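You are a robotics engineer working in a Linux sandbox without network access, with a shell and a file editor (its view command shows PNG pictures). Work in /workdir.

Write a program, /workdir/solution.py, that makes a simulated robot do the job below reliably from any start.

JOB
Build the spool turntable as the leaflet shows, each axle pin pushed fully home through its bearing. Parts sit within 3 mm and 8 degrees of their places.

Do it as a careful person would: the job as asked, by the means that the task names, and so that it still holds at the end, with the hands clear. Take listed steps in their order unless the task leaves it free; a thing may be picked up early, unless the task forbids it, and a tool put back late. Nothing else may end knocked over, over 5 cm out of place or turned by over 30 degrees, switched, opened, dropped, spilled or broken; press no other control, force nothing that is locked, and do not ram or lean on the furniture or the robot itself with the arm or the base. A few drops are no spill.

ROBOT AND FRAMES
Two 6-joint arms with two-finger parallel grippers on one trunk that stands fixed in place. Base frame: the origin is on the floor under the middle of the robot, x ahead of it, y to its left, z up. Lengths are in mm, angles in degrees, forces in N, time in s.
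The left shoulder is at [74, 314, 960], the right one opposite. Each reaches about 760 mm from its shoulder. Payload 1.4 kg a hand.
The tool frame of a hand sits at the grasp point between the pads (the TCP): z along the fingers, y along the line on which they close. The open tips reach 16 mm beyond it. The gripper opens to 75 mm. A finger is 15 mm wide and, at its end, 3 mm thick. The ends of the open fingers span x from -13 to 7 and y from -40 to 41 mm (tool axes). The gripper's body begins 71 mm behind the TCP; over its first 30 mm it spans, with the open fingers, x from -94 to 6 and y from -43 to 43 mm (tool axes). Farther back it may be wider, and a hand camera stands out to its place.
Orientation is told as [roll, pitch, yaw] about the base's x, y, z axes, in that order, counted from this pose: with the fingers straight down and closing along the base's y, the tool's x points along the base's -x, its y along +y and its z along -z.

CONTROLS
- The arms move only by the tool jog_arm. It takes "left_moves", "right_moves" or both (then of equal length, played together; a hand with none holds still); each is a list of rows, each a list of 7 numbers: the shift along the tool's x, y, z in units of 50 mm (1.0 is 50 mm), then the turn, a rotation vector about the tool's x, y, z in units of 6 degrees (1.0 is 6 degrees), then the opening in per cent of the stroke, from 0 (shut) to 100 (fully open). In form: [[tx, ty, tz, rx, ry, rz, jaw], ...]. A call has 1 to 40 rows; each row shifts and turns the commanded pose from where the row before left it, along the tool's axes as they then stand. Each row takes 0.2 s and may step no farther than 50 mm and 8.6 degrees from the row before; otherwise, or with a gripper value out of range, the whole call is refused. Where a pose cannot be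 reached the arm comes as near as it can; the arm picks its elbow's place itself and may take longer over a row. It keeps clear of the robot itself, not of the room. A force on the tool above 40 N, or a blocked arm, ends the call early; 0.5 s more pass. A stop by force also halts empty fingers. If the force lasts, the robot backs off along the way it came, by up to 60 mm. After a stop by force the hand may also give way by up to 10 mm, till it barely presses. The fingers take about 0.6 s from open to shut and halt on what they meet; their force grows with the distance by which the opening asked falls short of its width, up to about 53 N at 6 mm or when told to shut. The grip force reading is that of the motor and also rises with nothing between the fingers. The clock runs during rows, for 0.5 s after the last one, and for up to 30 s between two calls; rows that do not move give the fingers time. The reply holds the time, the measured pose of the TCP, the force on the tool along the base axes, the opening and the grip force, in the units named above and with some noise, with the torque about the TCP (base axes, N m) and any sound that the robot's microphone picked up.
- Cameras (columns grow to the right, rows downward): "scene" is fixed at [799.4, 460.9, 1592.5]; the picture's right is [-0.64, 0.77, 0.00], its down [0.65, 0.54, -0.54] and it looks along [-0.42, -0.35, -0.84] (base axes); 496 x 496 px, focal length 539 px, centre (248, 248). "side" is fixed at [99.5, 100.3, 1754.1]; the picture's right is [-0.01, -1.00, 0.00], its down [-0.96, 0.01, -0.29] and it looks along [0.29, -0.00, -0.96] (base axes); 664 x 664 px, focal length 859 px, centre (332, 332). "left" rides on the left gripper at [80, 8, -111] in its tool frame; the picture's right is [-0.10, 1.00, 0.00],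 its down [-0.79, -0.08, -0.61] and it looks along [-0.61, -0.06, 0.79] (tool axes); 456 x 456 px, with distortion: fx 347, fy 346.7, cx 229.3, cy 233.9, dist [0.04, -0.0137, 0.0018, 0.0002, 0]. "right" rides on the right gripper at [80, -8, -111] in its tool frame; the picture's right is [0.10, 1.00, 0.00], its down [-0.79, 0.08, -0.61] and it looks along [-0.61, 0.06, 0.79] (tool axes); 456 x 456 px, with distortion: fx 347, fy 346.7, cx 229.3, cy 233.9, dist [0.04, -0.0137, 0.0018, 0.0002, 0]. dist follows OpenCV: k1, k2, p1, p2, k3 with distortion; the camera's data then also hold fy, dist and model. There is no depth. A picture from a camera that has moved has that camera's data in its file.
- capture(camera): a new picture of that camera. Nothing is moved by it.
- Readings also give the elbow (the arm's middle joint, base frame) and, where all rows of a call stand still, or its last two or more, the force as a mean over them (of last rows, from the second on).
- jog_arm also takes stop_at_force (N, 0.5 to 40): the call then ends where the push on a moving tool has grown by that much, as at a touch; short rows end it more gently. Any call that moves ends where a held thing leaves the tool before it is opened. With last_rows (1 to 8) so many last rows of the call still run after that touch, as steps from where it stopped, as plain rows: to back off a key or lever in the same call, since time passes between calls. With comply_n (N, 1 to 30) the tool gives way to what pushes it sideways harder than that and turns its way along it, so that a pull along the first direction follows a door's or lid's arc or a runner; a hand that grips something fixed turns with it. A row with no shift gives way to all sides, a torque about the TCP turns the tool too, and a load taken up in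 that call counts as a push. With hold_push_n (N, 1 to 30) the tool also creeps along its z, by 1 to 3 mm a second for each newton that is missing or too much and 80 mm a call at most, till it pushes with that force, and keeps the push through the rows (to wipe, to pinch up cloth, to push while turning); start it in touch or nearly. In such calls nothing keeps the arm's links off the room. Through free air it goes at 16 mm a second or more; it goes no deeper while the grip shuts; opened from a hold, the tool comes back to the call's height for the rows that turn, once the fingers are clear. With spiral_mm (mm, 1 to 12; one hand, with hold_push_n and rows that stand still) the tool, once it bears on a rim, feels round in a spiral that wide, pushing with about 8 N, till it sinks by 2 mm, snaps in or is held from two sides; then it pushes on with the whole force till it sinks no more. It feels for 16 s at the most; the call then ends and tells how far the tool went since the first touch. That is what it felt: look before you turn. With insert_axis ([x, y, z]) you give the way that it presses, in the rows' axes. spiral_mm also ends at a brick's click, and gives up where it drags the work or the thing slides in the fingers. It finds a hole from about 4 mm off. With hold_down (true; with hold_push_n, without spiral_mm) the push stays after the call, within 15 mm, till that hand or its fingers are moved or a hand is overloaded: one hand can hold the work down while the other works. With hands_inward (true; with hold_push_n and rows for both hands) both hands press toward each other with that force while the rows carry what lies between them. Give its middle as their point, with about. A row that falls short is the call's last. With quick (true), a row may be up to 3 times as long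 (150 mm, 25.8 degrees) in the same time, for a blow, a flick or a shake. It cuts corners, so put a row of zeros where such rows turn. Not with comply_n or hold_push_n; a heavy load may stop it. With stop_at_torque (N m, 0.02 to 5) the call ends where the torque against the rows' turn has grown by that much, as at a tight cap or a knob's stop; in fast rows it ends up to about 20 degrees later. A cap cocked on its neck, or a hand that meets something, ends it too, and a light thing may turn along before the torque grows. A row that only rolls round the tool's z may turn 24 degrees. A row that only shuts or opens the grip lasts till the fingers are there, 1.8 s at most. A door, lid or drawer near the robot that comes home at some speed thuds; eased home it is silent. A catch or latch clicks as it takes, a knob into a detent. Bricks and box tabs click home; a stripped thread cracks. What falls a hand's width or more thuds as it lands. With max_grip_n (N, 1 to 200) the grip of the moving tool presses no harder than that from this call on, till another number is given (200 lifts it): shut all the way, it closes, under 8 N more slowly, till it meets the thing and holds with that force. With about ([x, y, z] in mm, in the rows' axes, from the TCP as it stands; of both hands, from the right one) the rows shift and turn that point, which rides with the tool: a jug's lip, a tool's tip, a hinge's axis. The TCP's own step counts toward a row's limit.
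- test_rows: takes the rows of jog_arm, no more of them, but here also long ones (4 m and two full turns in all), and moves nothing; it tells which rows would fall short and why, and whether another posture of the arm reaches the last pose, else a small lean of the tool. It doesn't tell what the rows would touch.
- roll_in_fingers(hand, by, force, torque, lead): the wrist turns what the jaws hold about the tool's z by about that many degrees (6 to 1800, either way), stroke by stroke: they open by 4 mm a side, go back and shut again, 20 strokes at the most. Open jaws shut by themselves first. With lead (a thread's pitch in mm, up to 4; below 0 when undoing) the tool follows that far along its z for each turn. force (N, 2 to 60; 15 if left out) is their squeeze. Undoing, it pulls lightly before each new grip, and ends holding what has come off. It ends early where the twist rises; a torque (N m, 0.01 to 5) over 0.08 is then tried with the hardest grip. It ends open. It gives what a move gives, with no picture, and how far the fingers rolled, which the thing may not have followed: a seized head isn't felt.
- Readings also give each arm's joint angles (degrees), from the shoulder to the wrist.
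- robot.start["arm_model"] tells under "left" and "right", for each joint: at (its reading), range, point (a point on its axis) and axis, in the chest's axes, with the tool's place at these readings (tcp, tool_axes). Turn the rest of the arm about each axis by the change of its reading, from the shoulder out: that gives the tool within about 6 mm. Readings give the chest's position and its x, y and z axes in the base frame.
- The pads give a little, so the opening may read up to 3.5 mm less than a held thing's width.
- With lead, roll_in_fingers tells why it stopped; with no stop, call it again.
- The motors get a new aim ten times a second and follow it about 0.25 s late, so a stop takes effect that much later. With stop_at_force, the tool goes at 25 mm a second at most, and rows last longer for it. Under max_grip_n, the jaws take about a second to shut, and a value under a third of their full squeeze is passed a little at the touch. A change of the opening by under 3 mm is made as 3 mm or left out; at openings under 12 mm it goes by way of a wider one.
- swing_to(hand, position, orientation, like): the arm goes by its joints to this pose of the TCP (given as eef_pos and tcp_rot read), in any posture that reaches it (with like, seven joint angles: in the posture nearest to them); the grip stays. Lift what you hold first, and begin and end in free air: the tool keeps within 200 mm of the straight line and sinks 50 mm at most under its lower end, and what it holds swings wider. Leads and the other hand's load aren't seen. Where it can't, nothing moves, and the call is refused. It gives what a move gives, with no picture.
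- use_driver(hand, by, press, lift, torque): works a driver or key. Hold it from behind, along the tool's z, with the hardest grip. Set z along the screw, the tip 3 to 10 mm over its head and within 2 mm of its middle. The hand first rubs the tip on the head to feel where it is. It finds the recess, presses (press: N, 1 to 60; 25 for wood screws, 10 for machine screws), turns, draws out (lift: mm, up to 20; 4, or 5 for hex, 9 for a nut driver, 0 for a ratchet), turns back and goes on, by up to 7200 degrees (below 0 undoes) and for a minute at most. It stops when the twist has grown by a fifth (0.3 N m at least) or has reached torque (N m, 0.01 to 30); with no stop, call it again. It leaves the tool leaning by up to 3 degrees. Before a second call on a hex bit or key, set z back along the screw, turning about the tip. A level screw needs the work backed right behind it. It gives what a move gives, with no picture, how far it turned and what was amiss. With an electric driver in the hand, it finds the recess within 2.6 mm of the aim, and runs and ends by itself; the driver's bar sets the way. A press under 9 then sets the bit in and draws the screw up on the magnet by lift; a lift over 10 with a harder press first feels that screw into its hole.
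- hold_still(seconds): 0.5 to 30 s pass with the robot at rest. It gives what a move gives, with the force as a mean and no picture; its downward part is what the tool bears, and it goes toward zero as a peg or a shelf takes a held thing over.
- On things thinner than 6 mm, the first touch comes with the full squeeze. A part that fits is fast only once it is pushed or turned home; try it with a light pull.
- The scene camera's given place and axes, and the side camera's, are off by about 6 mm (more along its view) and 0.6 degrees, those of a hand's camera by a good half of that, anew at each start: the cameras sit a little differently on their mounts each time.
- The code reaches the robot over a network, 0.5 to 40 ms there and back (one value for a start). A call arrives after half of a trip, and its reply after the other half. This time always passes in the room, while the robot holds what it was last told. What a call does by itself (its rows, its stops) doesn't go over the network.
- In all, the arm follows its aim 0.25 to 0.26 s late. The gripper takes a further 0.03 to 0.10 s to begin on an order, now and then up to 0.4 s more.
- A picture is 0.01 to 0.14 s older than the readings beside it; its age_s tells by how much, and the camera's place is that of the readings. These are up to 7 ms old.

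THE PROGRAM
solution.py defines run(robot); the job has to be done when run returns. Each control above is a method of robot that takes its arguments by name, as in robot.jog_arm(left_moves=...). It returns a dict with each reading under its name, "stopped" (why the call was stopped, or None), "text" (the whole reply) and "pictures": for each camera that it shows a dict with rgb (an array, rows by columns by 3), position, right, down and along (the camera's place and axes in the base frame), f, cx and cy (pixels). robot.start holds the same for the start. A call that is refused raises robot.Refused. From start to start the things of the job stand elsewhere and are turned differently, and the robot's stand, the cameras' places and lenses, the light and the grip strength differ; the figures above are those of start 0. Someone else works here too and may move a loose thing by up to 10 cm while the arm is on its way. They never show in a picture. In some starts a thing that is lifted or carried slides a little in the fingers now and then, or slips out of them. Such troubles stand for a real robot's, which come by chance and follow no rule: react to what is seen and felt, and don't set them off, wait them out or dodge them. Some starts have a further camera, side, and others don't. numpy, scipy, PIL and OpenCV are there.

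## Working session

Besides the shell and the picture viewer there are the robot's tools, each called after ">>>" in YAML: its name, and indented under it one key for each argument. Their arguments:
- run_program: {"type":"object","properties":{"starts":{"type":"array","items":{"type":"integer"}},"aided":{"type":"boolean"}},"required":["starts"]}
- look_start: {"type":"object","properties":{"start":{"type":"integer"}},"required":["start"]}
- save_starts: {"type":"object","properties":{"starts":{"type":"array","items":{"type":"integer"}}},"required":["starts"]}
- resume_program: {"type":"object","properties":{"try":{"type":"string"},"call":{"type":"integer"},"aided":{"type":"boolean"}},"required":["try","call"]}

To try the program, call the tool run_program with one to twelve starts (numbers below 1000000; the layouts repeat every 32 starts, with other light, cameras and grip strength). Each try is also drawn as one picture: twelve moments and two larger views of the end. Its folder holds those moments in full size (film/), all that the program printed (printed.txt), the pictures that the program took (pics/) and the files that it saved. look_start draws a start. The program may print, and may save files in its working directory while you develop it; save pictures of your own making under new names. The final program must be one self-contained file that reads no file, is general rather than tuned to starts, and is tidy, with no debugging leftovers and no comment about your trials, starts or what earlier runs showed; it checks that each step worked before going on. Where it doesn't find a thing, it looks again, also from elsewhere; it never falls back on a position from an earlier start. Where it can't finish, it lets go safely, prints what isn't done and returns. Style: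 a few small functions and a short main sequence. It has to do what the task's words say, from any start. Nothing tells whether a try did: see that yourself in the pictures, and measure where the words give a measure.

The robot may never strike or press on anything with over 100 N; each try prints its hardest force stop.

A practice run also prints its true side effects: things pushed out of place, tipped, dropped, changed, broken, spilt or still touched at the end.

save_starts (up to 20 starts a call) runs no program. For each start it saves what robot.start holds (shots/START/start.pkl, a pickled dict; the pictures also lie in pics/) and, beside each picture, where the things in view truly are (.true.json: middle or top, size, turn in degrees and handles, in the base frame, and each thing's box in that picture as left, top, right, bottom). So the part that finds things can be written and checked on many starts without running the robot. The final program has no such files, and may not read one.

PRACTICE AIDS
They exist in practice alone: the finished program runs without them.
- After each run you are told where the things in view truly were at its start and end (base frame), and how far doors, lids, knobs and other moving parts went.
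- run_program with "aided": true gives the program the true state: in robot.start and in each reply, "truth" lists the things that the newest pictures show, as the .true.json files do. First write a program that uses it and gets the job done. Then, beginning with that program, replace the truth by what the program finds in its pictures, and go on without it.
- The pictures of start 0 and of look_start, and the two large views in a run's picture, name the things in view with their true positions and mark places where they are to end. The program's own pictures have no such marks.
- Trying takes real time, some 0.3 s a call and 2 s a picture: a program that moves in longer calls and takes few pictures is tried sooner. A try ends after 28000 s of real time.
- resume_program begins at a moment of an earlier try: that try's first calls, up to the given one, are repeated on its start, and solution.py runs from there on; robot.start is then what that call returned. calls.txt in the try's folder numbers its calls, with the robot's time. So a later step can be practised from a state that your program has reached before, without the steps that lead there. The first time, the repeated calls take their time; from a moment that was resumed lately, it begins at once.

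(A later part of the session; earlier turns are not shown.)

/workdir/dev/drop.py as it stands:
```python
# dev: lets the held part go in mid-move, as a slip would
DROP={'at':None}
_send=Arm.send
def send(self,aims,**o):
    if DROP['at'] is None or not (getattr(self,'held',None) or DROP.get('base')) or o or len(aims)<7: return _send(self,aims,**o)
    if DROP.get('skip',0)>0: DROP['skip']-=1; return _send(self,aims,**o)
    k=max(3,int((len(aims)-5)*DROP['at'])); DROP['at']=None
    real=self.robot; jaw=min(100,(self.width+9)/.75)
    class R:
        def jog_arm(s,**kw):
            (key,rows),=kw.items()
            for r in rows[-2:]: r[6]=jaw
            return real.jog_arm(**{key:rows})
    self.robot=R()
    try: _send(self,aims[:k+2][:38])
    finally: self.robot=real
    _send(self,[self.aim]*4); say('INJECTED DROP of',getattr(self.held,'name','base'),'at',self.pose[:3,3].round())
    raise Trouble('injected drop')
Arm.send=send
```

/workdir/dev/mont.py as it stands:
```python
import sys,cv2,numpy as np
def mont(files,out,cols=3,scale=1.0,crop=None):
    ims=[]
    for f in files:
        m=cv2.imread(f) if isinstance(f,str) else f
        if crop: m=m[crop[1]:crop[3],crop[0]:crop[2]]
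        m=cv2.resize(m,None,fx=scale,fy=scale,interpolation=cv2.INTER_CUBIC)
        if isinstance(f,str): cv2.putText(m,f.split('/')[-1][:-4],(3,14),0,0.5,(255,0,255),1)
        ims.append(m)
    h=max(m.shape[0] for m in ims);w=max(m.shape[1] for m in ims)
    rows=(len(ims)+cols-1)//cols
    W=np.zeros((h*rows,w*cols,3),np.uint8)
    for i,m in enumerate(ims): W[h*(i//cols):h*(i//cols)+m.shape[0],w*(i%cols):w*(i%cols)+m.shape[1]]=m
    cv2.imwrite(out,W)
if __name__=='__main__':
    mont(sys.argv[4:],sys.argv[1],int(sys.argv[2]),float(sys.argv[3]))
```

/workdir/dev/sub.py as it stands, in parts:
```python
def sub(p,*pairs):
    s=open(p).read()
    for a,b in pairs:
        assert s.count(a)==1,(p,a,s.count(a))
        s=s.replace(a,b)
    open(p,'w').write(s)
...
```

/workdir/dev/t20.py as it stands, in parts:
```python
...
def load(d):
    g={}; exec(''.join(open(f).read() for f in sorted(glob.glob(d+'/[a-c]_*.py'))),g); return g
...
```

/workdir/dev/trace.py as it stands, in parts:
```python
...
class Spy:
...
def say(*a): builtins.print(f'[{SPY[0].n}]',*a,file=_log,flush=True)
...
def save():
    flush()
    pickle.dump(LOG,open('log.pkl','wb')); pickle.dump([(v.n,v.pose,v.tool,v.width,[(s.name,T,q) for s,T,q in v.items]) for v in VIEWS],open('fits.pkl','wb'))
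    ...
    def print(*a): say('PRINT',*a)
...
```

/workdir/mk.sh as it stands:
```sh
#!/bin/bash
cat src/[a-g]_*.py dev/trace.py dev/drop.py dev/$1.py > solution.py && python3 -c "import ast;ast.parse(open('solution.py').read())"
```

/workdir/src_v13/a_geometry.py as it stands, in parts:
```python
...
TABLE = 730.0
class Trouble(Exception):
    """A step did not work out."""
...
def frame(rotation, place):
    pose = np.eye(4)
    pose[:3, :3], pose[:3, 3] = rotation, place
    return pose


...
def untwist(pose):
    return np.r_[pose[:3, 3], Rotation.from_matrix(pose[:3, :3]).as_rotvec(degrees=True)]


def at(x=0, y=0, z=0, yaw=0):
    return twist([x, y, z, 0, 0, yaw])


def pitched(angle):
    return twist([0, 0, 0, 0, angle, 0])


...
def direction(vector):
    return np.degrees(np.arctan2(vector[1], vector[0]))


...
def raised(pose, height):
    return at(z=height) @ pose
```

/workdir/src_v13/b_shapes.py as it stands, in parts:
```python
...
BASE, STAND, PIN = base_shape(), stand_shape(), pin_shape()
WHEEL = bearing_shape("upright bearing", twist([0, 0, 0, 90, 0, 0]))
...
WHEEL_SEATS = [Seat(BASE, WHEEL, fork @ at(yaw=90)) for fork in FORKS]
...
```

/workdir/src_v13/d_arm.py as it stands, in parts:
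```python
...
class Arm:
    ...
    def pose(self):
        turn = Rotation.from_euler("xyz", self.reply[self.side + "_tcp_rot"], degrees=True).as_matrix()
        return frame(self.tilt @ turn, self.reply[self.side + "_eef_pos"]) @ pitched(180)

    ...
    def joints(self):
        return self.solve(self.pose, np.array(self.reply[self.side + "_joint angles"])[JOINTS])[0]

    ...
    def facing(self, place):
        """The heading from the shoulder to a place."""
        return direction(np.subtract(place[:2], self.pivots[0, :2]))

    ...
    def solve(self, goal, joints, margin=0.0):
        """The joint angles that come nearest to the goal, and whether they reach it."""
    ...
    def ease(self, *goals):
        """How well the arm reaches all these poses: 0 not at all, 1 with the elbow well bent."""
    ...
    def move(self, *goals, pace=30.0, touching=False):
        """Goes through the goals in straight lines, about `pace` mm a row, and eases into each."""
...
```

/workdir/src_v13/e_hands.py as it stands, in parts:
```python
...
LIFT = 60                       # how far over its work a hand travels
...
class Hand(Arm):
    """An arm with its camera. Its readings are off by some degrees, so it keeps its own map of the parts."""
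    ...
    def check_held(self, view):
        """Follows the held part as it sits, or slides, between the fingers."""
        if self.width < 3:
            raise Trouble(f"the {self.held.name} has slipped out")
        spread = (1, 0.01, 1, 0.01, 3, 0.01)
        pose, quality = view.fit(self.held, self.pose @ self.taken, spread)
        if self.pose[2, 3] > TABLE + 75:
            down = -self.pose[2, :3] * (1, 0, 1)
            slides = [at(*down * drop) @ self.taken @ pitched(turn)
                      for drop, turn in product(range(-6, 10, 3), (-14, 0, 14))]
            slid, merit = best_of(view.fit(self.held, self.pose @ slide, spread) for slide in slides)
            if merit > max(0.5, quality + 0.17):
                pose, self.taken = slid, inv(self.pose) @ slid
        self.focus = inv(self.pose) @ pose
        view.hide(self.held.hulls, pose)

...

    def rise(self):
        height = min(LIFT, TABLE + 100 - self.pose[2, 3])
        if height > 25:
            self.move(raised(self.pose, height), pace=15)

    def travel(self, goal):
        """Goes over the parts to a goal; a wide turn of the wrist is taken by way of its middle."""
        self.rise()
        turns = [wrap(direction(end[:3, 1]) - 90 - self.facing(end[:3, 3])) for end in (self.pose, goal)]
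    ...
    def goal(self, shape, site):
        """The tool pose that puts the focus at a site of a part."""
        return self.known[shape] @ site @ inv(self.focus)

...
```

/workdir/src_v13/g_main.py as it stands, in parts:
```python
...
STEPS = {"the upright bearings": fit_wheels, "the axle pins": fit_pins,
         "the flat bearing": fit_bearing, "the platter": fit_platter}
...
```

View /workdir/runs/050_start4227/film.png

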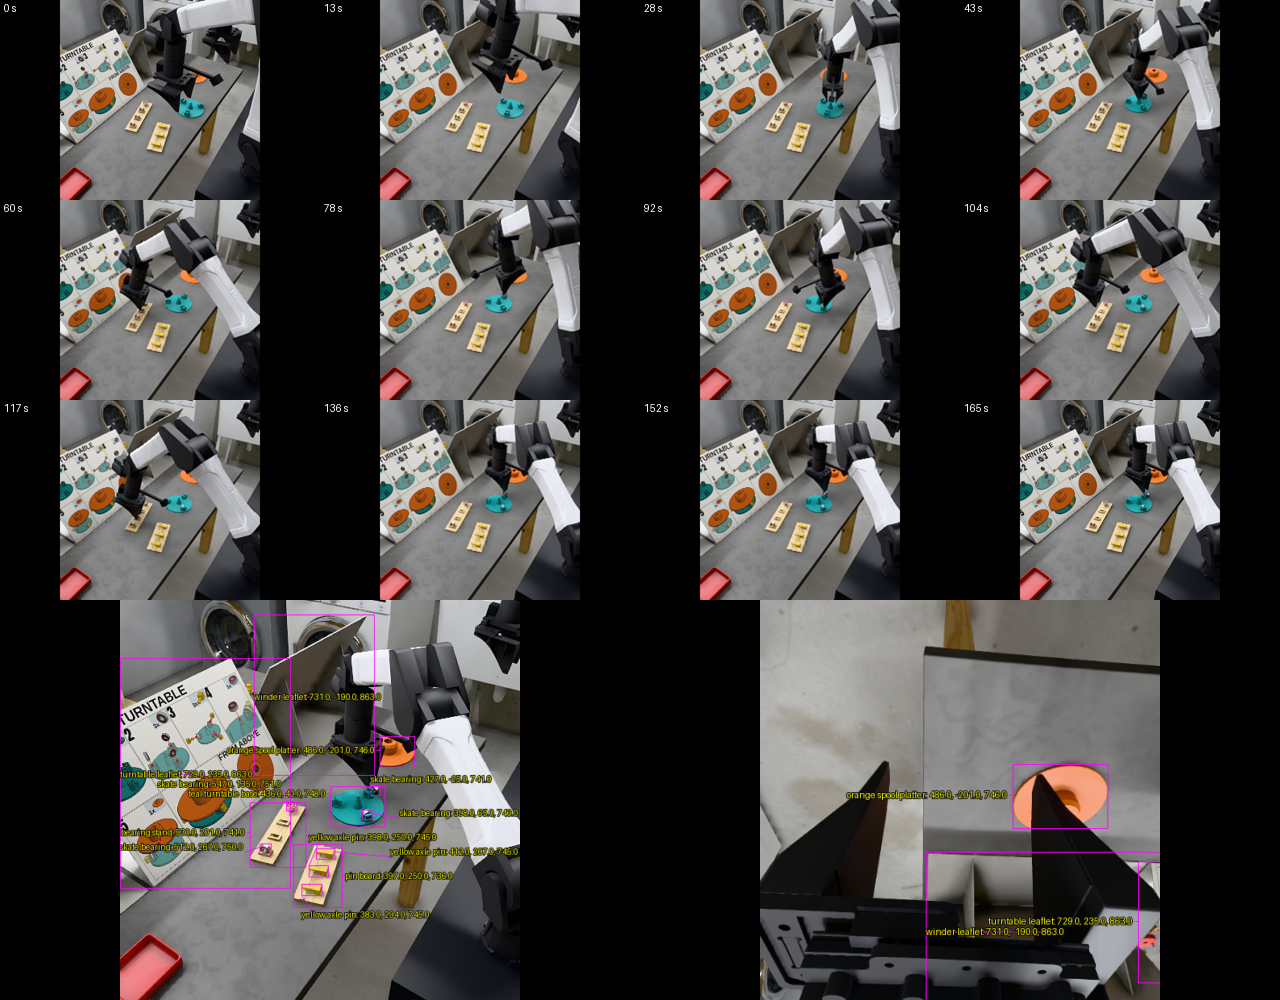

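```bash
cd /workdir; ls runs/050_start4227 runs/050_start4227/pics | tr '\n' ' ' | sed 's/[0-9_a-z]*\.json //g'; echo; tail -22 runs/050_start4227/calls.txt | tr '\n' ';'; echo; python3 - <<'E'
import pickle,glob
f=sorted(glob.glob('/workdir/shots/*/start.pkl'))[0]
s=pickle.load(open(f,'rb')); print(s['arm_model']['left']['range'])
E
ls dev
```

```text
runs/050_start4227: calls.txt film film.png pics printed.txt solution.py  runs/050_start4227/pics: 000_left.png 000_right.png 000_scene.png 000_side.png 004_right.png 008_left.png 013_left.png 016_left.png 018_left.png 025_left.png 030_left.png 033_left.png 035_left.png 041_left.png 043_left.png 046_left.png 048_left.png 052_left.png 057_left.png 059_left.png 066_left.png 071_left.png 073_left.png 
51 120.2 s jog_arm;52 123.0 s jog_arm;53 127.0 s jog_arm;54 127.0 s capture;55 132.9 s jog_arm;56 132.9 s capture;57 135.9 s jog_arm;58 137.9 s jog_arm;59 139.8 s jog_arm;60 141.8 s jog_arm;61 143.8 s jog_arm;62 145.8 s jog_arm;63 147.8 s jog_arm;64 149.8 s jog_arm;65 151.8 s jog_arm;66 153.7 s jog_arm;67 155.7 s jog_arm;68 157.7 s jog_arm;69 159.7 s jog_arm;70 161.7 s jog_arm;71 163.1 s jog_arm;72 165.2 s jog_arm;
[[-148.0, 173.0], [-88.0, 118.0], [0.0, 0.0], [2.0, 175.0], [-88.0, 88.0], [2.0, 178.0], [-118.0, 118.0]]
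a2.py
a4.py
a4b.py
a5.py
basegrip.py
basegrip2.py
bundle.py
cal_base.py
cal_base2.py
cal_fing.py
cal_rest.py
cal_rest2.py
drop.py
ds.py
dv.py
e1.py
e2.py
e3.py
e4.py
e5.py
e6.py
e7.py
edge.py
first_look.py
hist.py
hs.py
lib0.py
lib1.py
m1.py
m10.py
m11.py
m12.py
m13.py
m2.py
m3.py
m4.py
m5.py
m6.py
m7.py
m8.py
m9.py
mend.py
mont.py
nudges.py
pins.py
plot.py
reach.py
roll_end.py
rolls.py
rolls2.py
show.sh
sub.py
sumry.py
t1.py
t10.py
t11.py
t12.py
t13.py
t14.py
t15.py
t16.py
t17.py
t18.py
t19.py
t2.py
t20.py
t21.py
t22.py
t23.py
t24.py
t3.py
t4.py
t5.py
t6.py
t7.py
t8.py
t9.py
t9b.py
trace.py
tru.py
verify.py
vis.py
w1.py
w2.py
w3.py
w4.py
w5.py
w6.py
w7.py
w8.py
x1.py
x2.py
zoom.py
```

```bash
cd /workdir && cat > /tmp/t.py <<'E'
import glob,pickle,json
exec(''.join(open(f).read() for f in sorted(glob.glob('src/[a-f]_*.py'))))
np.set_printoptions(suppress=True,precision=1,linewidth=200)
s=pickle.load(open(sorted(glob.glob('shots/*/start.pkl'))[0],'rb'))
class R: start=s
h=Hand(R,'left')
def cam(p): return frame(Rotation.from_matrix(np.c_[p['right'],p['down'],p['along']]).as_matrix(),p['position'])
mount=inv(h.pose)@cam(s['pictures']['left'])
for n in ('041','043','046','048','052','057','059','066','071','073'):
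    try: p=json.load(open(f'runs/050_start4227/pics/{n}_left.json'))
    except Exception as e: print(n,e); continue
    T=cam(p)@inv(mount)
    j,ok=h.solve(T,np.array([-h.facing(T[:3,3]),30,100,30,90,0]))
    print(n,T[:3,3],'lean',round(np.degrees(np.arccos(-T[2,2]))),'head',round(direction(T[:3,1])-90),j,ok,[h.solve(raised(T,z),j,2.5)[1] for z in (-60,-30,0,20,40)])
print(h.limits.T)
E
python3 /tmp/t.py; python3 dev/mont.py /tmp/m.png 3 0.9 runs/050_start4227/pics/{066,071,073}_left.png
```

```text
041 [401.4  78.1 844.2] lean 16 head -125 [ 33.   38.9  82.4  63.5  75.  -91.9] True [True, True, True, True, True]
043 [404.4  73.6 789. ] lean 15 head -125 [ 33.2  43.4  88.   51.9  74.9 -91.8] True [True, True, True, True, True]
046 [402.2  73.9 784.3] lean 15 head -125 [ 33.4  43.4  89.2  50.5  74.9 -91.8] True [True, True, True, True, True]
048 [401.1  73.2 772.9] lean 15 head -125 [ 33.5  44.8  89.6  49.   75.  -91.8] True [True, True, True, True, True]
052 [402.7  72.7 831.8] lean 15 head -125 [ 33.5  39.2  84.7  59.3  74.9 -91.9] True [True, True, True, True, True]
057 [521.6 221.9 825. ] lean 14 head 13 [ 9.9 47.9 71.4 48.9 96.7 22.5] True [True, True, True, True, True]
059 [518.3 224.5 768.8] lean 12 head 14 [ 9.7 53.6 74.4 42.  96.9 22.6] True [True, True, True, True, True]
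066 [519.6 224.3 764.7] lean 12 head 14 [ 9.6 54.1 74.5 41.2 96.4 22.3] True [True, True, True, True, True]
071 [429.9   0.  846.7] lean 12 head -5 [38.8 50.2 62.1 58.1 97.5 32.8] True [True, True, True, True, True]
073 [436.5  -1.4 794.8] lean 2 head -5 [36.4 75.6 26.2 80.2 91.2 31.2] True [True, True, True, False, False]
[[-148.  -88.    2.  -88.    2. -118.]
 [ 173.  118.  175.   88.  178.  118.]]
```

View /tmp/m.png

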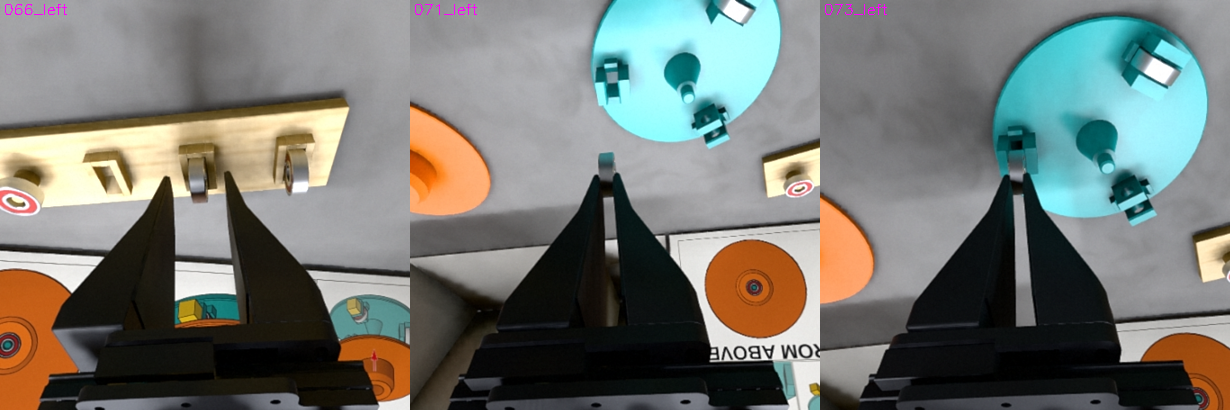

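```bash
cd /workdir && cat src/a_geometry.py
```

```text
"""Builds the spool turntable: three upright bearings, three axle pins, the centre bearing, the platter.

Every part is found by fitting its edges in the pictures of the hand cameras, and each hand is steered
by what it sees. Lengths are in mm, angles in degrees, poses are 4x4 matrices.
"""
from contextlib import suppress
from functools import lru_cache
from itertools import product

import cv2
import numpy as np
from numpy.linalg import inv, norm
from scipy.spatial import ConvexHull
from scipy.spatial.transform import Rotation

TABLE = 730.0


class Trouble(Exception):
    """A step did not work out."""


# ---------------------------------------------------------------- poses

def frame(rotation, place):
    pose = np.eye(4)
    pose[:3, :3], pose[:3, 3] = rotation, place
    return pose


def twist(six):
    """The pose of a shift and a rotation vector."""
    return frame(cv2.Rodrigues(np.radians(np.array(six[3:], float)))[0], six[:3])


def untwist(pose):
    return np.r_[pose[:3, 3], Rotation.from_matrix(pose[:3, :3]).as_rotvec(degrees=True)]


def at(x=0, y=0, z=0, yaw=0):
    return twist([x, y, z, 0, 0, yaw])


def pitched(angle):
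    return twist([0, 0, 0, 0, angle, 0])


def apply(pose, points):
    return np.asarray(points, float) @ pose[:3, :3].T + pose[:3, 3]


def direction(vector):
    return np.degrees(np.arctan2(vector[1], vector[0]))


def wrap(angle, period=360):
    return (angle + period / 2) % period - period / 2


def hand(place, heading, lean):
    """The tool pose whose fingers point down, tilted by `lean` toward `heading`."""
    return at(*place, heading) @ pitched(180 - lean)


def raised(pose, height):
    return at(z=height) @ pose
```

```bash
cd /workdir && python3 - <<'E'
import sys; sys.path.insert(0,'dev')
from sub import sub
sub('src/e_hands.py',
('''            down = -self.pose[2, :3] * (1, 0, 1)
            slides = [at(*down * drop) @ self.taken @ pitched(turn)
                      for drop, turn in product(range(-6, 10, 3), (-14, 0, 14))]
''','''            down, turns = -self.pose[2, :3] * (1, 0, 1), (0,) if self.held is WHEEL else (-14, 0, 14)
            slides = [at(*down * drop) @ self.taken @ pitched(turn) for drop, turn in product(range(-6, 10, 3), turns)]
'''),
('''    def rise(self):
        height = min(LIFT, TABLE + 100 - self.pose[2, 3])
        if height > 25:
            self.move(raised(self.pose, height), pace=15)
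''','''    def rise(self):
        """Lifts the hand off the work, and tilts it on the way if the arm would otherwise come to its limit."""
        place = self.pose[:3, 3]
        height, pivot = min(LIFT, TABLE + 100 - place[2]), at(*place, self.facing(place))
        if height > 25:
            tops = [raised(pivot, height) @ pitched(-tilt) @ inv(pivot) @ self.pose for tilt in (0, 8, 16, -8, 24)]
            self.move(max(tops, key=lambda top: min(self.ease(top), 0.4)), pace=15)
'''))
E
cat > /tmp/t.py <<'E'
import glob,pickle,json
exec(''.join(open(f).read() for f in sorted(glob.glob('src/[a-f]_*.py'))))
np.set_printoptions(suppress=True,precision=1,linewidth=200)
s=pickle.load(open(sorted(glob.glob('shots/*/start.pkl'))[0],'rb'))
class R: start=s
def cam(p): return frame(Rotation.from_matrix(np.c_[p['right'],p['down'],p['along']]).as_matrix(),p['position'])
from collections import Counter
C=Counter()
for side in ('left','right'):
    h=Hand(R,side); mount=inv(h.pose)@cam(s['pictures'][side])
    for f in sorted(glob.glob(f'runs/0[45][089]_start42*/pics/*_{side}.json')):
        T=cam(json.load(open(f)))@inv(mount); place=T[:3,3]
        height,pivot=min(LIFT,TABLE+100-place[2]),at(*place,h.facing(place))
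        if height<=25: continue
        e=h.ease(raised(T,height))
        if e>=.4: C[side,0]+=1; continue
        E=[h.ease(raised(pivot,height)@pitched(-t)@inv(pivot)@T) for t in (0,8,16,-8,24)]
        C[side,1]+=1; print(f[5:],place,h.solve(T,np.array([-h.facing(T[:3,3]),30,100,30,90,0]))[0],np.round(E,2).tolist())
print(C)
E
python3 /tmp/t.py | tail -30
```

```text
050_start4227/pics/073_left.json [436.5  -1.4 794.8] [36.4 75.6 26.2 80.2 91.2 31.2] [0.0, 1.0, 1.0, 0.0, 1.0]
Counter({('left', 0): 2182, ('right', 0): 110, ('left', 1): 1})
```

```bash
cd /workdir && cat > dev/m14.py <<'E'
# wheels only; each wheel's believed spin is changed once over the base so that the hand goes steep and the arm stretches
_run=run
_co=Hand.come_over
DONE=set()
def come_over(self,shape,site):
    v=_co(self,shape,site)
    k=sum(s.filled for s in WHEEL_SEATS)
    if self.held is WHEEL and shape is BASE and k not in DONE:
        DONE.add(k); goal=self.known[shape]@site
        f=min((self.focus@pitched(t) for t in (-14,14,-11,11)),key=lambda f:self.ease(raised(goal@inv(f),6)) or 2)
        self.focus=self.taken=f; say('INJECTED SPIN, ease',round(self.ease(raised(goal@inv(f),6)),2)); ARMED.append(1)
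    return v
ARMED=[]
Hand.come_over=come_over
_st=Hand.steer
def steer(self,shape,site,tolerance,above=8):
    if ARMED:
        ARMED.clear(); self.move(raised(self.goal(shape,site),above),pace=12); say('STRETCHED joints',self.joints.round()); raise Trouble('injected trouble while stretched')
    return _st(self,shape,site,tolerance,above)
Hand.steer=steer
_rise=Hand.rise
def rise(self):
    a=self.pose; _rise(self); t=norm(untwist(inv(a)@self.pose)[3:])
    if t>4: say('TILTED RISE',round(t),'by',(self.pose-a)[:3,3].round(),'joints',self.joints.round())
Hand.rise=rise
for k in list(STEPS)[1:]: del STEPS[k]
def run(robot):
    robot=Spy(robot)
    try:
        _run(robot); robot.capture(camera='scene'); say('END',LOG[-2][1]['clock'])
    except Exception:
        import traceback; say('CRASH',traceback.format_exc()); raise
    finally: save()
E
./mk.sh m14 && echo built
```

```text
built
```

>>> run_program:
  starts: [4227,4213]
  aided: true

```text
start 4227: the program ran to its end; ended at 317 s after 141 calls; force stops 0; side effects: none; picture: runs/051_start4227/film.png
truly, at the start (base frame, mm): teal turntable base middle [378.0, 39.0, 748.0], turned 131.0 degrees; skate bearing middle [512.0, 267.0, 750.0], turned -131.0 degrees; yellow axle pin middle [383.0, 294.0, 745.0], turned -72.0 degrees; skate bearing middle [524.0, 222.0, 750.0], turned -131.0 degrees; yellow axle pin middle [398.0, 250.0, 745.0], turned -72.0 degrees; skate bearing middle [536.0, 178.0, 750.0], turned -132.0 degrees; yellow axle pin middle [412.0, 207.0, 745.0], turned -72.0 degrees; skate bearing middle [547.0, 135.0, 751.0], turned -75.0 degrees; orange spool platter middle [486.0, -201.0, 746.0], turned 19.0 degrees; pin board middle [397.0, 250.0, 736.0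], turned -72.0 degrees; bearing stand middle [530.0, 201.0, 741.0], turned -75.0 degrees; turntable leaflet middle [729.0, 235.0, 863.0], turned -90.0 degrees; red scrap tray middle [510.0, 570.0, 741.0], turned -90.0 degrees
truly, at the end (base frame, mm): teal turntable base middle [434.0, 40.0, 748.0], turned 176.0 degrees; skate bearing middle [475.0, 61.0, 747.0], turned -64.0 degrees; yellow axle pin middle [383.0, 294.0, 745.0], turned -72.0 degrees; skate bearing middle [431.0, -5.0, 747.0], turned -4.0 degrees; yellow axle pin middle [398.0, 250.0, 745.0], turned -72.0 degrees; skate bearing middle [396.0, 66.0, 746.0], turned 56.0 degrees; yellow axle pin middle [412.0, 207.0, 745.0], turned -72.0 degrees; skate bearing middle [547.0, 135.0, 751.0], turned -75.0 degrees; orange spool platter middle [486.0, -201.0, 746.0], turned 19.0 degrees; pin board middle [397.0, 250.0, 736.0], turned -72.0 degrees; red scrap tray middle [510.0, 570.0, 741.0], turned -90.0 degrees; bearing stand middle [530.0, 201.0, 741.0], turned -75.0 degrees; blue silicone sock middle [470.0, 700.0, 744.0], turned -90.0 degrees

start 4213: the program ran to its end; ended at 401 s after 186 calls; force stops 0; side effects: none; picture: runs/051_start4213/film.png
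truly, at the start (base frame, mm): teal turntable base middle [538.0, 36.0, 748.0], turned -158.0 degrees; skate bearing middle [666.0, 208.0, 750.0], turned -146.0 degrees; yellow axle pin middle [456.0, 279.0, 745.0], turned -64.0 degrees; skate bearing middle [666.0, 162.0, 750.0], turned -146.0 degrees; yellow axle pin middle [476.0, 237.0, 745.0], turned -64.0 degrees; skate bearing middle [666.0, 116.0, 750.0], turned -147.0 degrees; yellow axle pin middle [496.0, 196.0, 745.0], turned -64.0 degrees; skate bearing middle [666.0, 72.0, 751.0], turned -90.0 degrees; orange spool platter middle [529.0, -253.0, 746.0], turned -23.0 degrees; pin board middle [476.0, 237.0, 736.0], turned -64.0 degrees; bearing stand middle [666.0, 140.0, 741.0], turned -90.0 degrees
truly, at the end (base frame, mm): teal turntable base middle [496.0, 26.0, 748.0], turned -179.0 degrees; skate bearing middle [497.0, -19.0, 747.0], turned -179.0 degrees; yellow axle pin middle [456.0, 279.0, 745.0], turned -64.0 degrees; skate bearing middle [535.0, 50.0, 747.0], turned 119.0 degrees; yellow axle pin middle [476.0, 237.0, 745.0], turned -64.0 degrees; skate bearing middle [456.0, 49.0, 747.0], turned 61.0 degrees; yellow axle pin middle [496.0, 196.0, 745.0], turned -64.0 degrees; skate bearing middle [666.0, 72.0, 751.0], turned -90.0 degrees; orange spool platter middle [529.0, -253.0, 746.0], turned -23.0 degrees; pin board middle [476.0, 237.0, 736.0], turned -64.0 degrees
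```

```bash
cd /workdir && for r in runs/051_start*; do echo $r; grep -E "INJECT|STRETCH|TILTED|Trying|Not done|END|CRASH|seen_in" $r/trace.txt | sed 's/  */ /g' | cut -c1-130; done
```

```text
runs/051_start4213
[38] INJECTED SPIN, ease 1.0
[39] STRETCHED joints [ 38. 54. 69. 58. 90. -82.]
[39] PRINT Trying again: injected trouble while stretched.
[64] seen_in upright bearing [ 0.1 0.4 -0.1 -0.4 -0. -0.9] p q0.98
[75] INJECTED SPIN, ease 0.57
[76] STRETCHED joints [ 28. 73. 30. 65. 84. -31.]
[76] PRINT Trying again: injected trouble while stretched.
[78] TILTED RISE 7 by [-1. 0. 28.] joints [ 28. 57. 54. 49. 83. -31.]
[90] seen_in upright bearing [-0.2 0.7 -0.2 1.3 0.1 -0.9] p q0.98
[105] INJECTED SPIN, ease 0.44
[106] STRETCHED joints [36. 77. 21. 71. 99. 36.]
[106] PRINT Trying again: injected trouble while stretched.
[108] TILTED RISE 8 by [-1. 0. 28.] joints [36. 58. 53. 49. 99. 36.]
[116] seen_in upright bearing None p q0.38
[118] seen_in upright bearing None p q0.35
[118] seen_in upright bearing None p q0.28
[118] seen_in upright bearing None p q0.41
[120] seen_in upright bearing None p q0.16
[120] seen_in upright bearing None p q0.14
[120] seen_in upright bearing None p q0.15
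[122] seen_in upright bearing None p q0.27
[122] seen_in upright bearing None p q0.32
[122] seen_in upright bearing None p q0.22
[183] seen_in upright bearing [-0.5 -0.1 0.1 -1.1 0. -1.1] p q0.93
[186] END 401.2
runs/051_start4227
[31] INJECTED SPIN, ease 1.0
[32] STRETCHED joints [ 40. 43. 89. 51. 88. -85.]
[32] PRINT Trying again: injected trouble while stretched.
[52] seen_in upright bearing [ 0.1 -0.4 -0.2 -1.6 -0. -1.2] p q0.94
[64] INJECTED SPIN, ease 0.63
[65] STRETCHED joints [37. 71. 35. 75. 92. 32.]
[65] PRINT Trying again: injected trouble while stretched.
[67] TILTED RISE 7 by [-2. 1. 28.] joints [36. 56. 56. 61. 91. 31.]
[78] seen_in upright bearing [ 0.1 0.3 -0.1 -0.2 -0. -1.4] p q0.84
[91] INJECTED SPIN, ease 0.6
[92] STRETCHED joints [ 32. 74. 30. 77. 90. -33.]
[92] PRINT Trying again: injected trouble while stretched.
[94] TILTED RISE 7 by [-3. 1. 33.] joints [ 32. 57. 55. 62. 90. -33.]
[102] seen_in upright bearing None p q0.32
[104] seen_in upright bearing None p q0.24
[104] seen_in upright bearing None p q0.20
[104] seen_in upright bearing None p q0.33
[106] seen_in upright bearing None p q0.15
[106] seen_in upright bearing None p q0.15
[106] seen_in upright bearing None p q0.21
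[108] seen_in upright bearing None p q0.36
[108] seen_in upright bearing None p q0.27
[108] seen_in upright bearing None p q0.26
[138] seen_in upright bearing [-0.2 0.5 -0.2 1.5 0. -0.9] p q0.99
[141] END 316.9
```

```bash
cd /workdir && cat > dev/ends.py <<'E'
import glob,os,sys,cv2,numpy as np
sys.path.insert(0,'dev'); from mont import mont
A=[];B=[]
for d in sys.argv[1:]:
    fs=sorted(glob.glob(d+'/pics/*_left.png')+glob.glob(d+'/pics/*_right.png'),key=lambda f:int(os.path.basename(f).split('_')[0]))
    k=max(i for i,f in enumerate(fs) if 'right' in f)
    if k<20: continue
    m=cv2.imread(fs[k+1])
    hsv=cv2.cvtColor(m,cv2.COLOR_BGR2HSV); t=((hsv[...,0]>80)&(hsv[...,0]<100)&(hsv[...,1]>80)&(hsv[...,2]>60)).astype(np.uint8); t[260:]=0
    _,_,st,c=cv2.connectedComponentsWithStats(t); x,y=c[1+st[1:,4].argmax()].astype(int)
    x=int(np.clip(x,88,350)); y=int(np.clip(y,42,300))
    for L,f in ((A,fs[k+1]),(B,fs[-1])):
        m=cv2.resize(cv2.imread(f)[y-42:y+68,x-88:x+88][::-1,::-1],None,fx=1.8,fy=1.8,interpolation=cv2.INTER_CUBIC)
        m=(255*(m/255.)**.8).astype(np.uint8); cv2.putText(m,d[-4:],(3,18),0,.6,(255,0,255),2); L.append(m)
mont(A,'/tmp/a.png',4); mont(B,'/tmp/b.png',4)
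E
python3 dev/ends.py runs/049_start* runs/050_start*; python3 dev/mont.py /tmp/m.png 3 0.9 $(ls runs/050_start4228/pics/*_left.png | tail -14 | head -6 | sed -n '1p;3p;5p')
```

```text
(no output)
```

View /tmp/a.png

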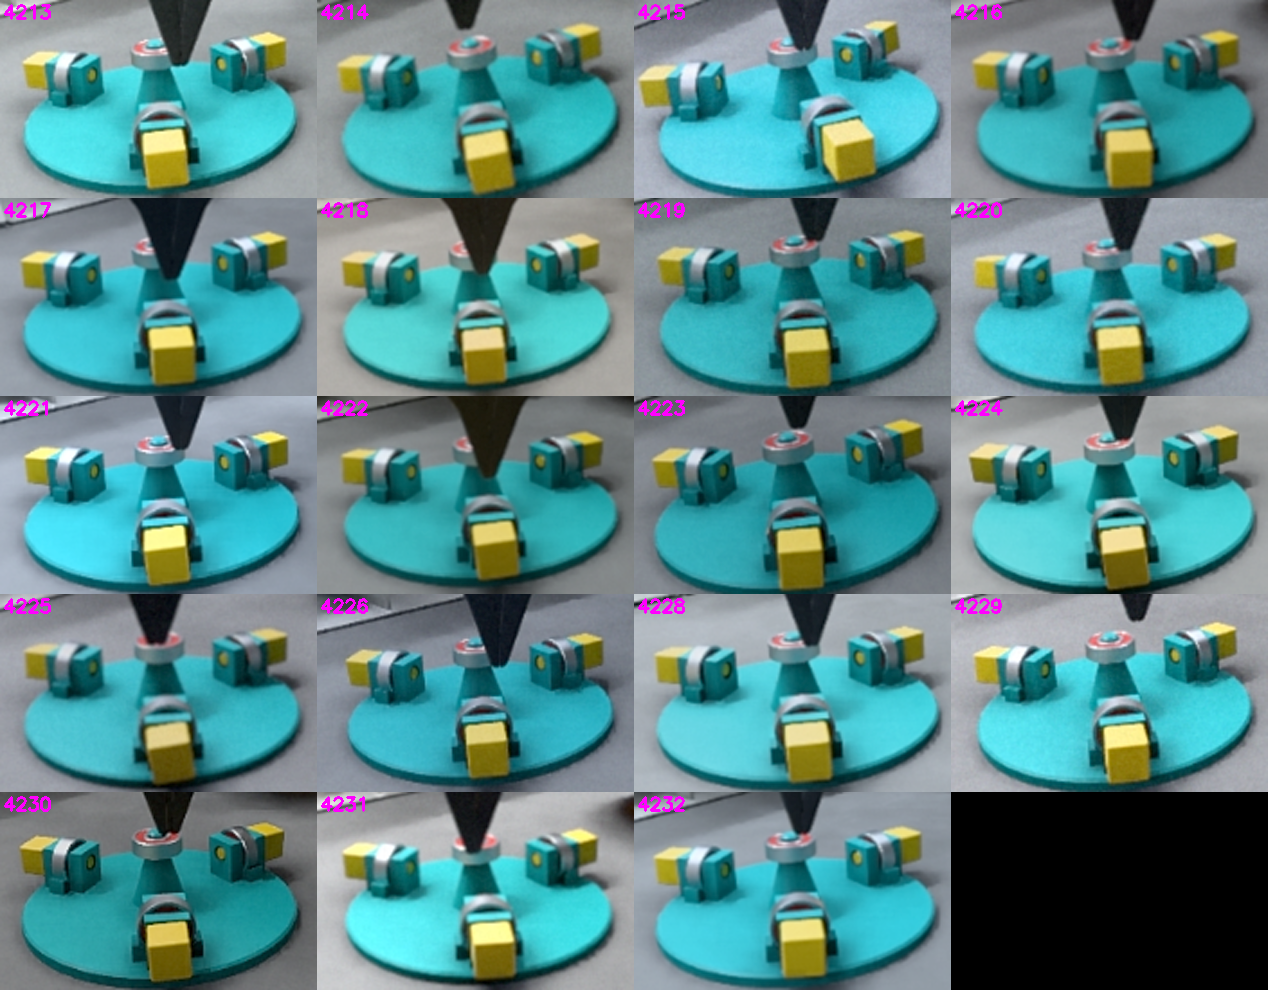

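View /tmp/m.png

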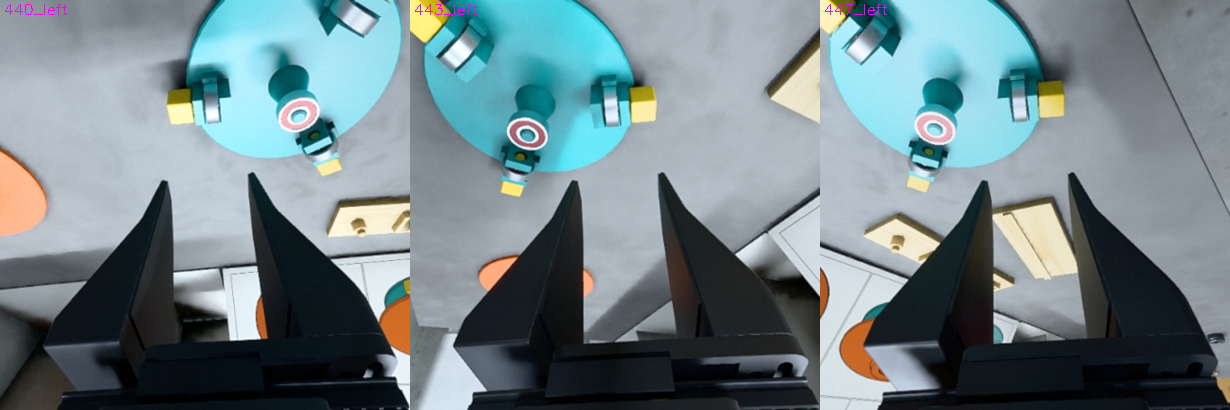

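```bash
cd /workdir && rm -rf src_v14; cp -r src src_v14; cat src/[a-g]_*.py > solution.py && python3 -m py_compile solution.py && awk 'length>120{print FILENAME": "FNR}' solution.py; grep -nE "truth|open\(|pickle|debug|TODO" solution.py; wc -l solution.py
```

```text
1421 solution.py
```

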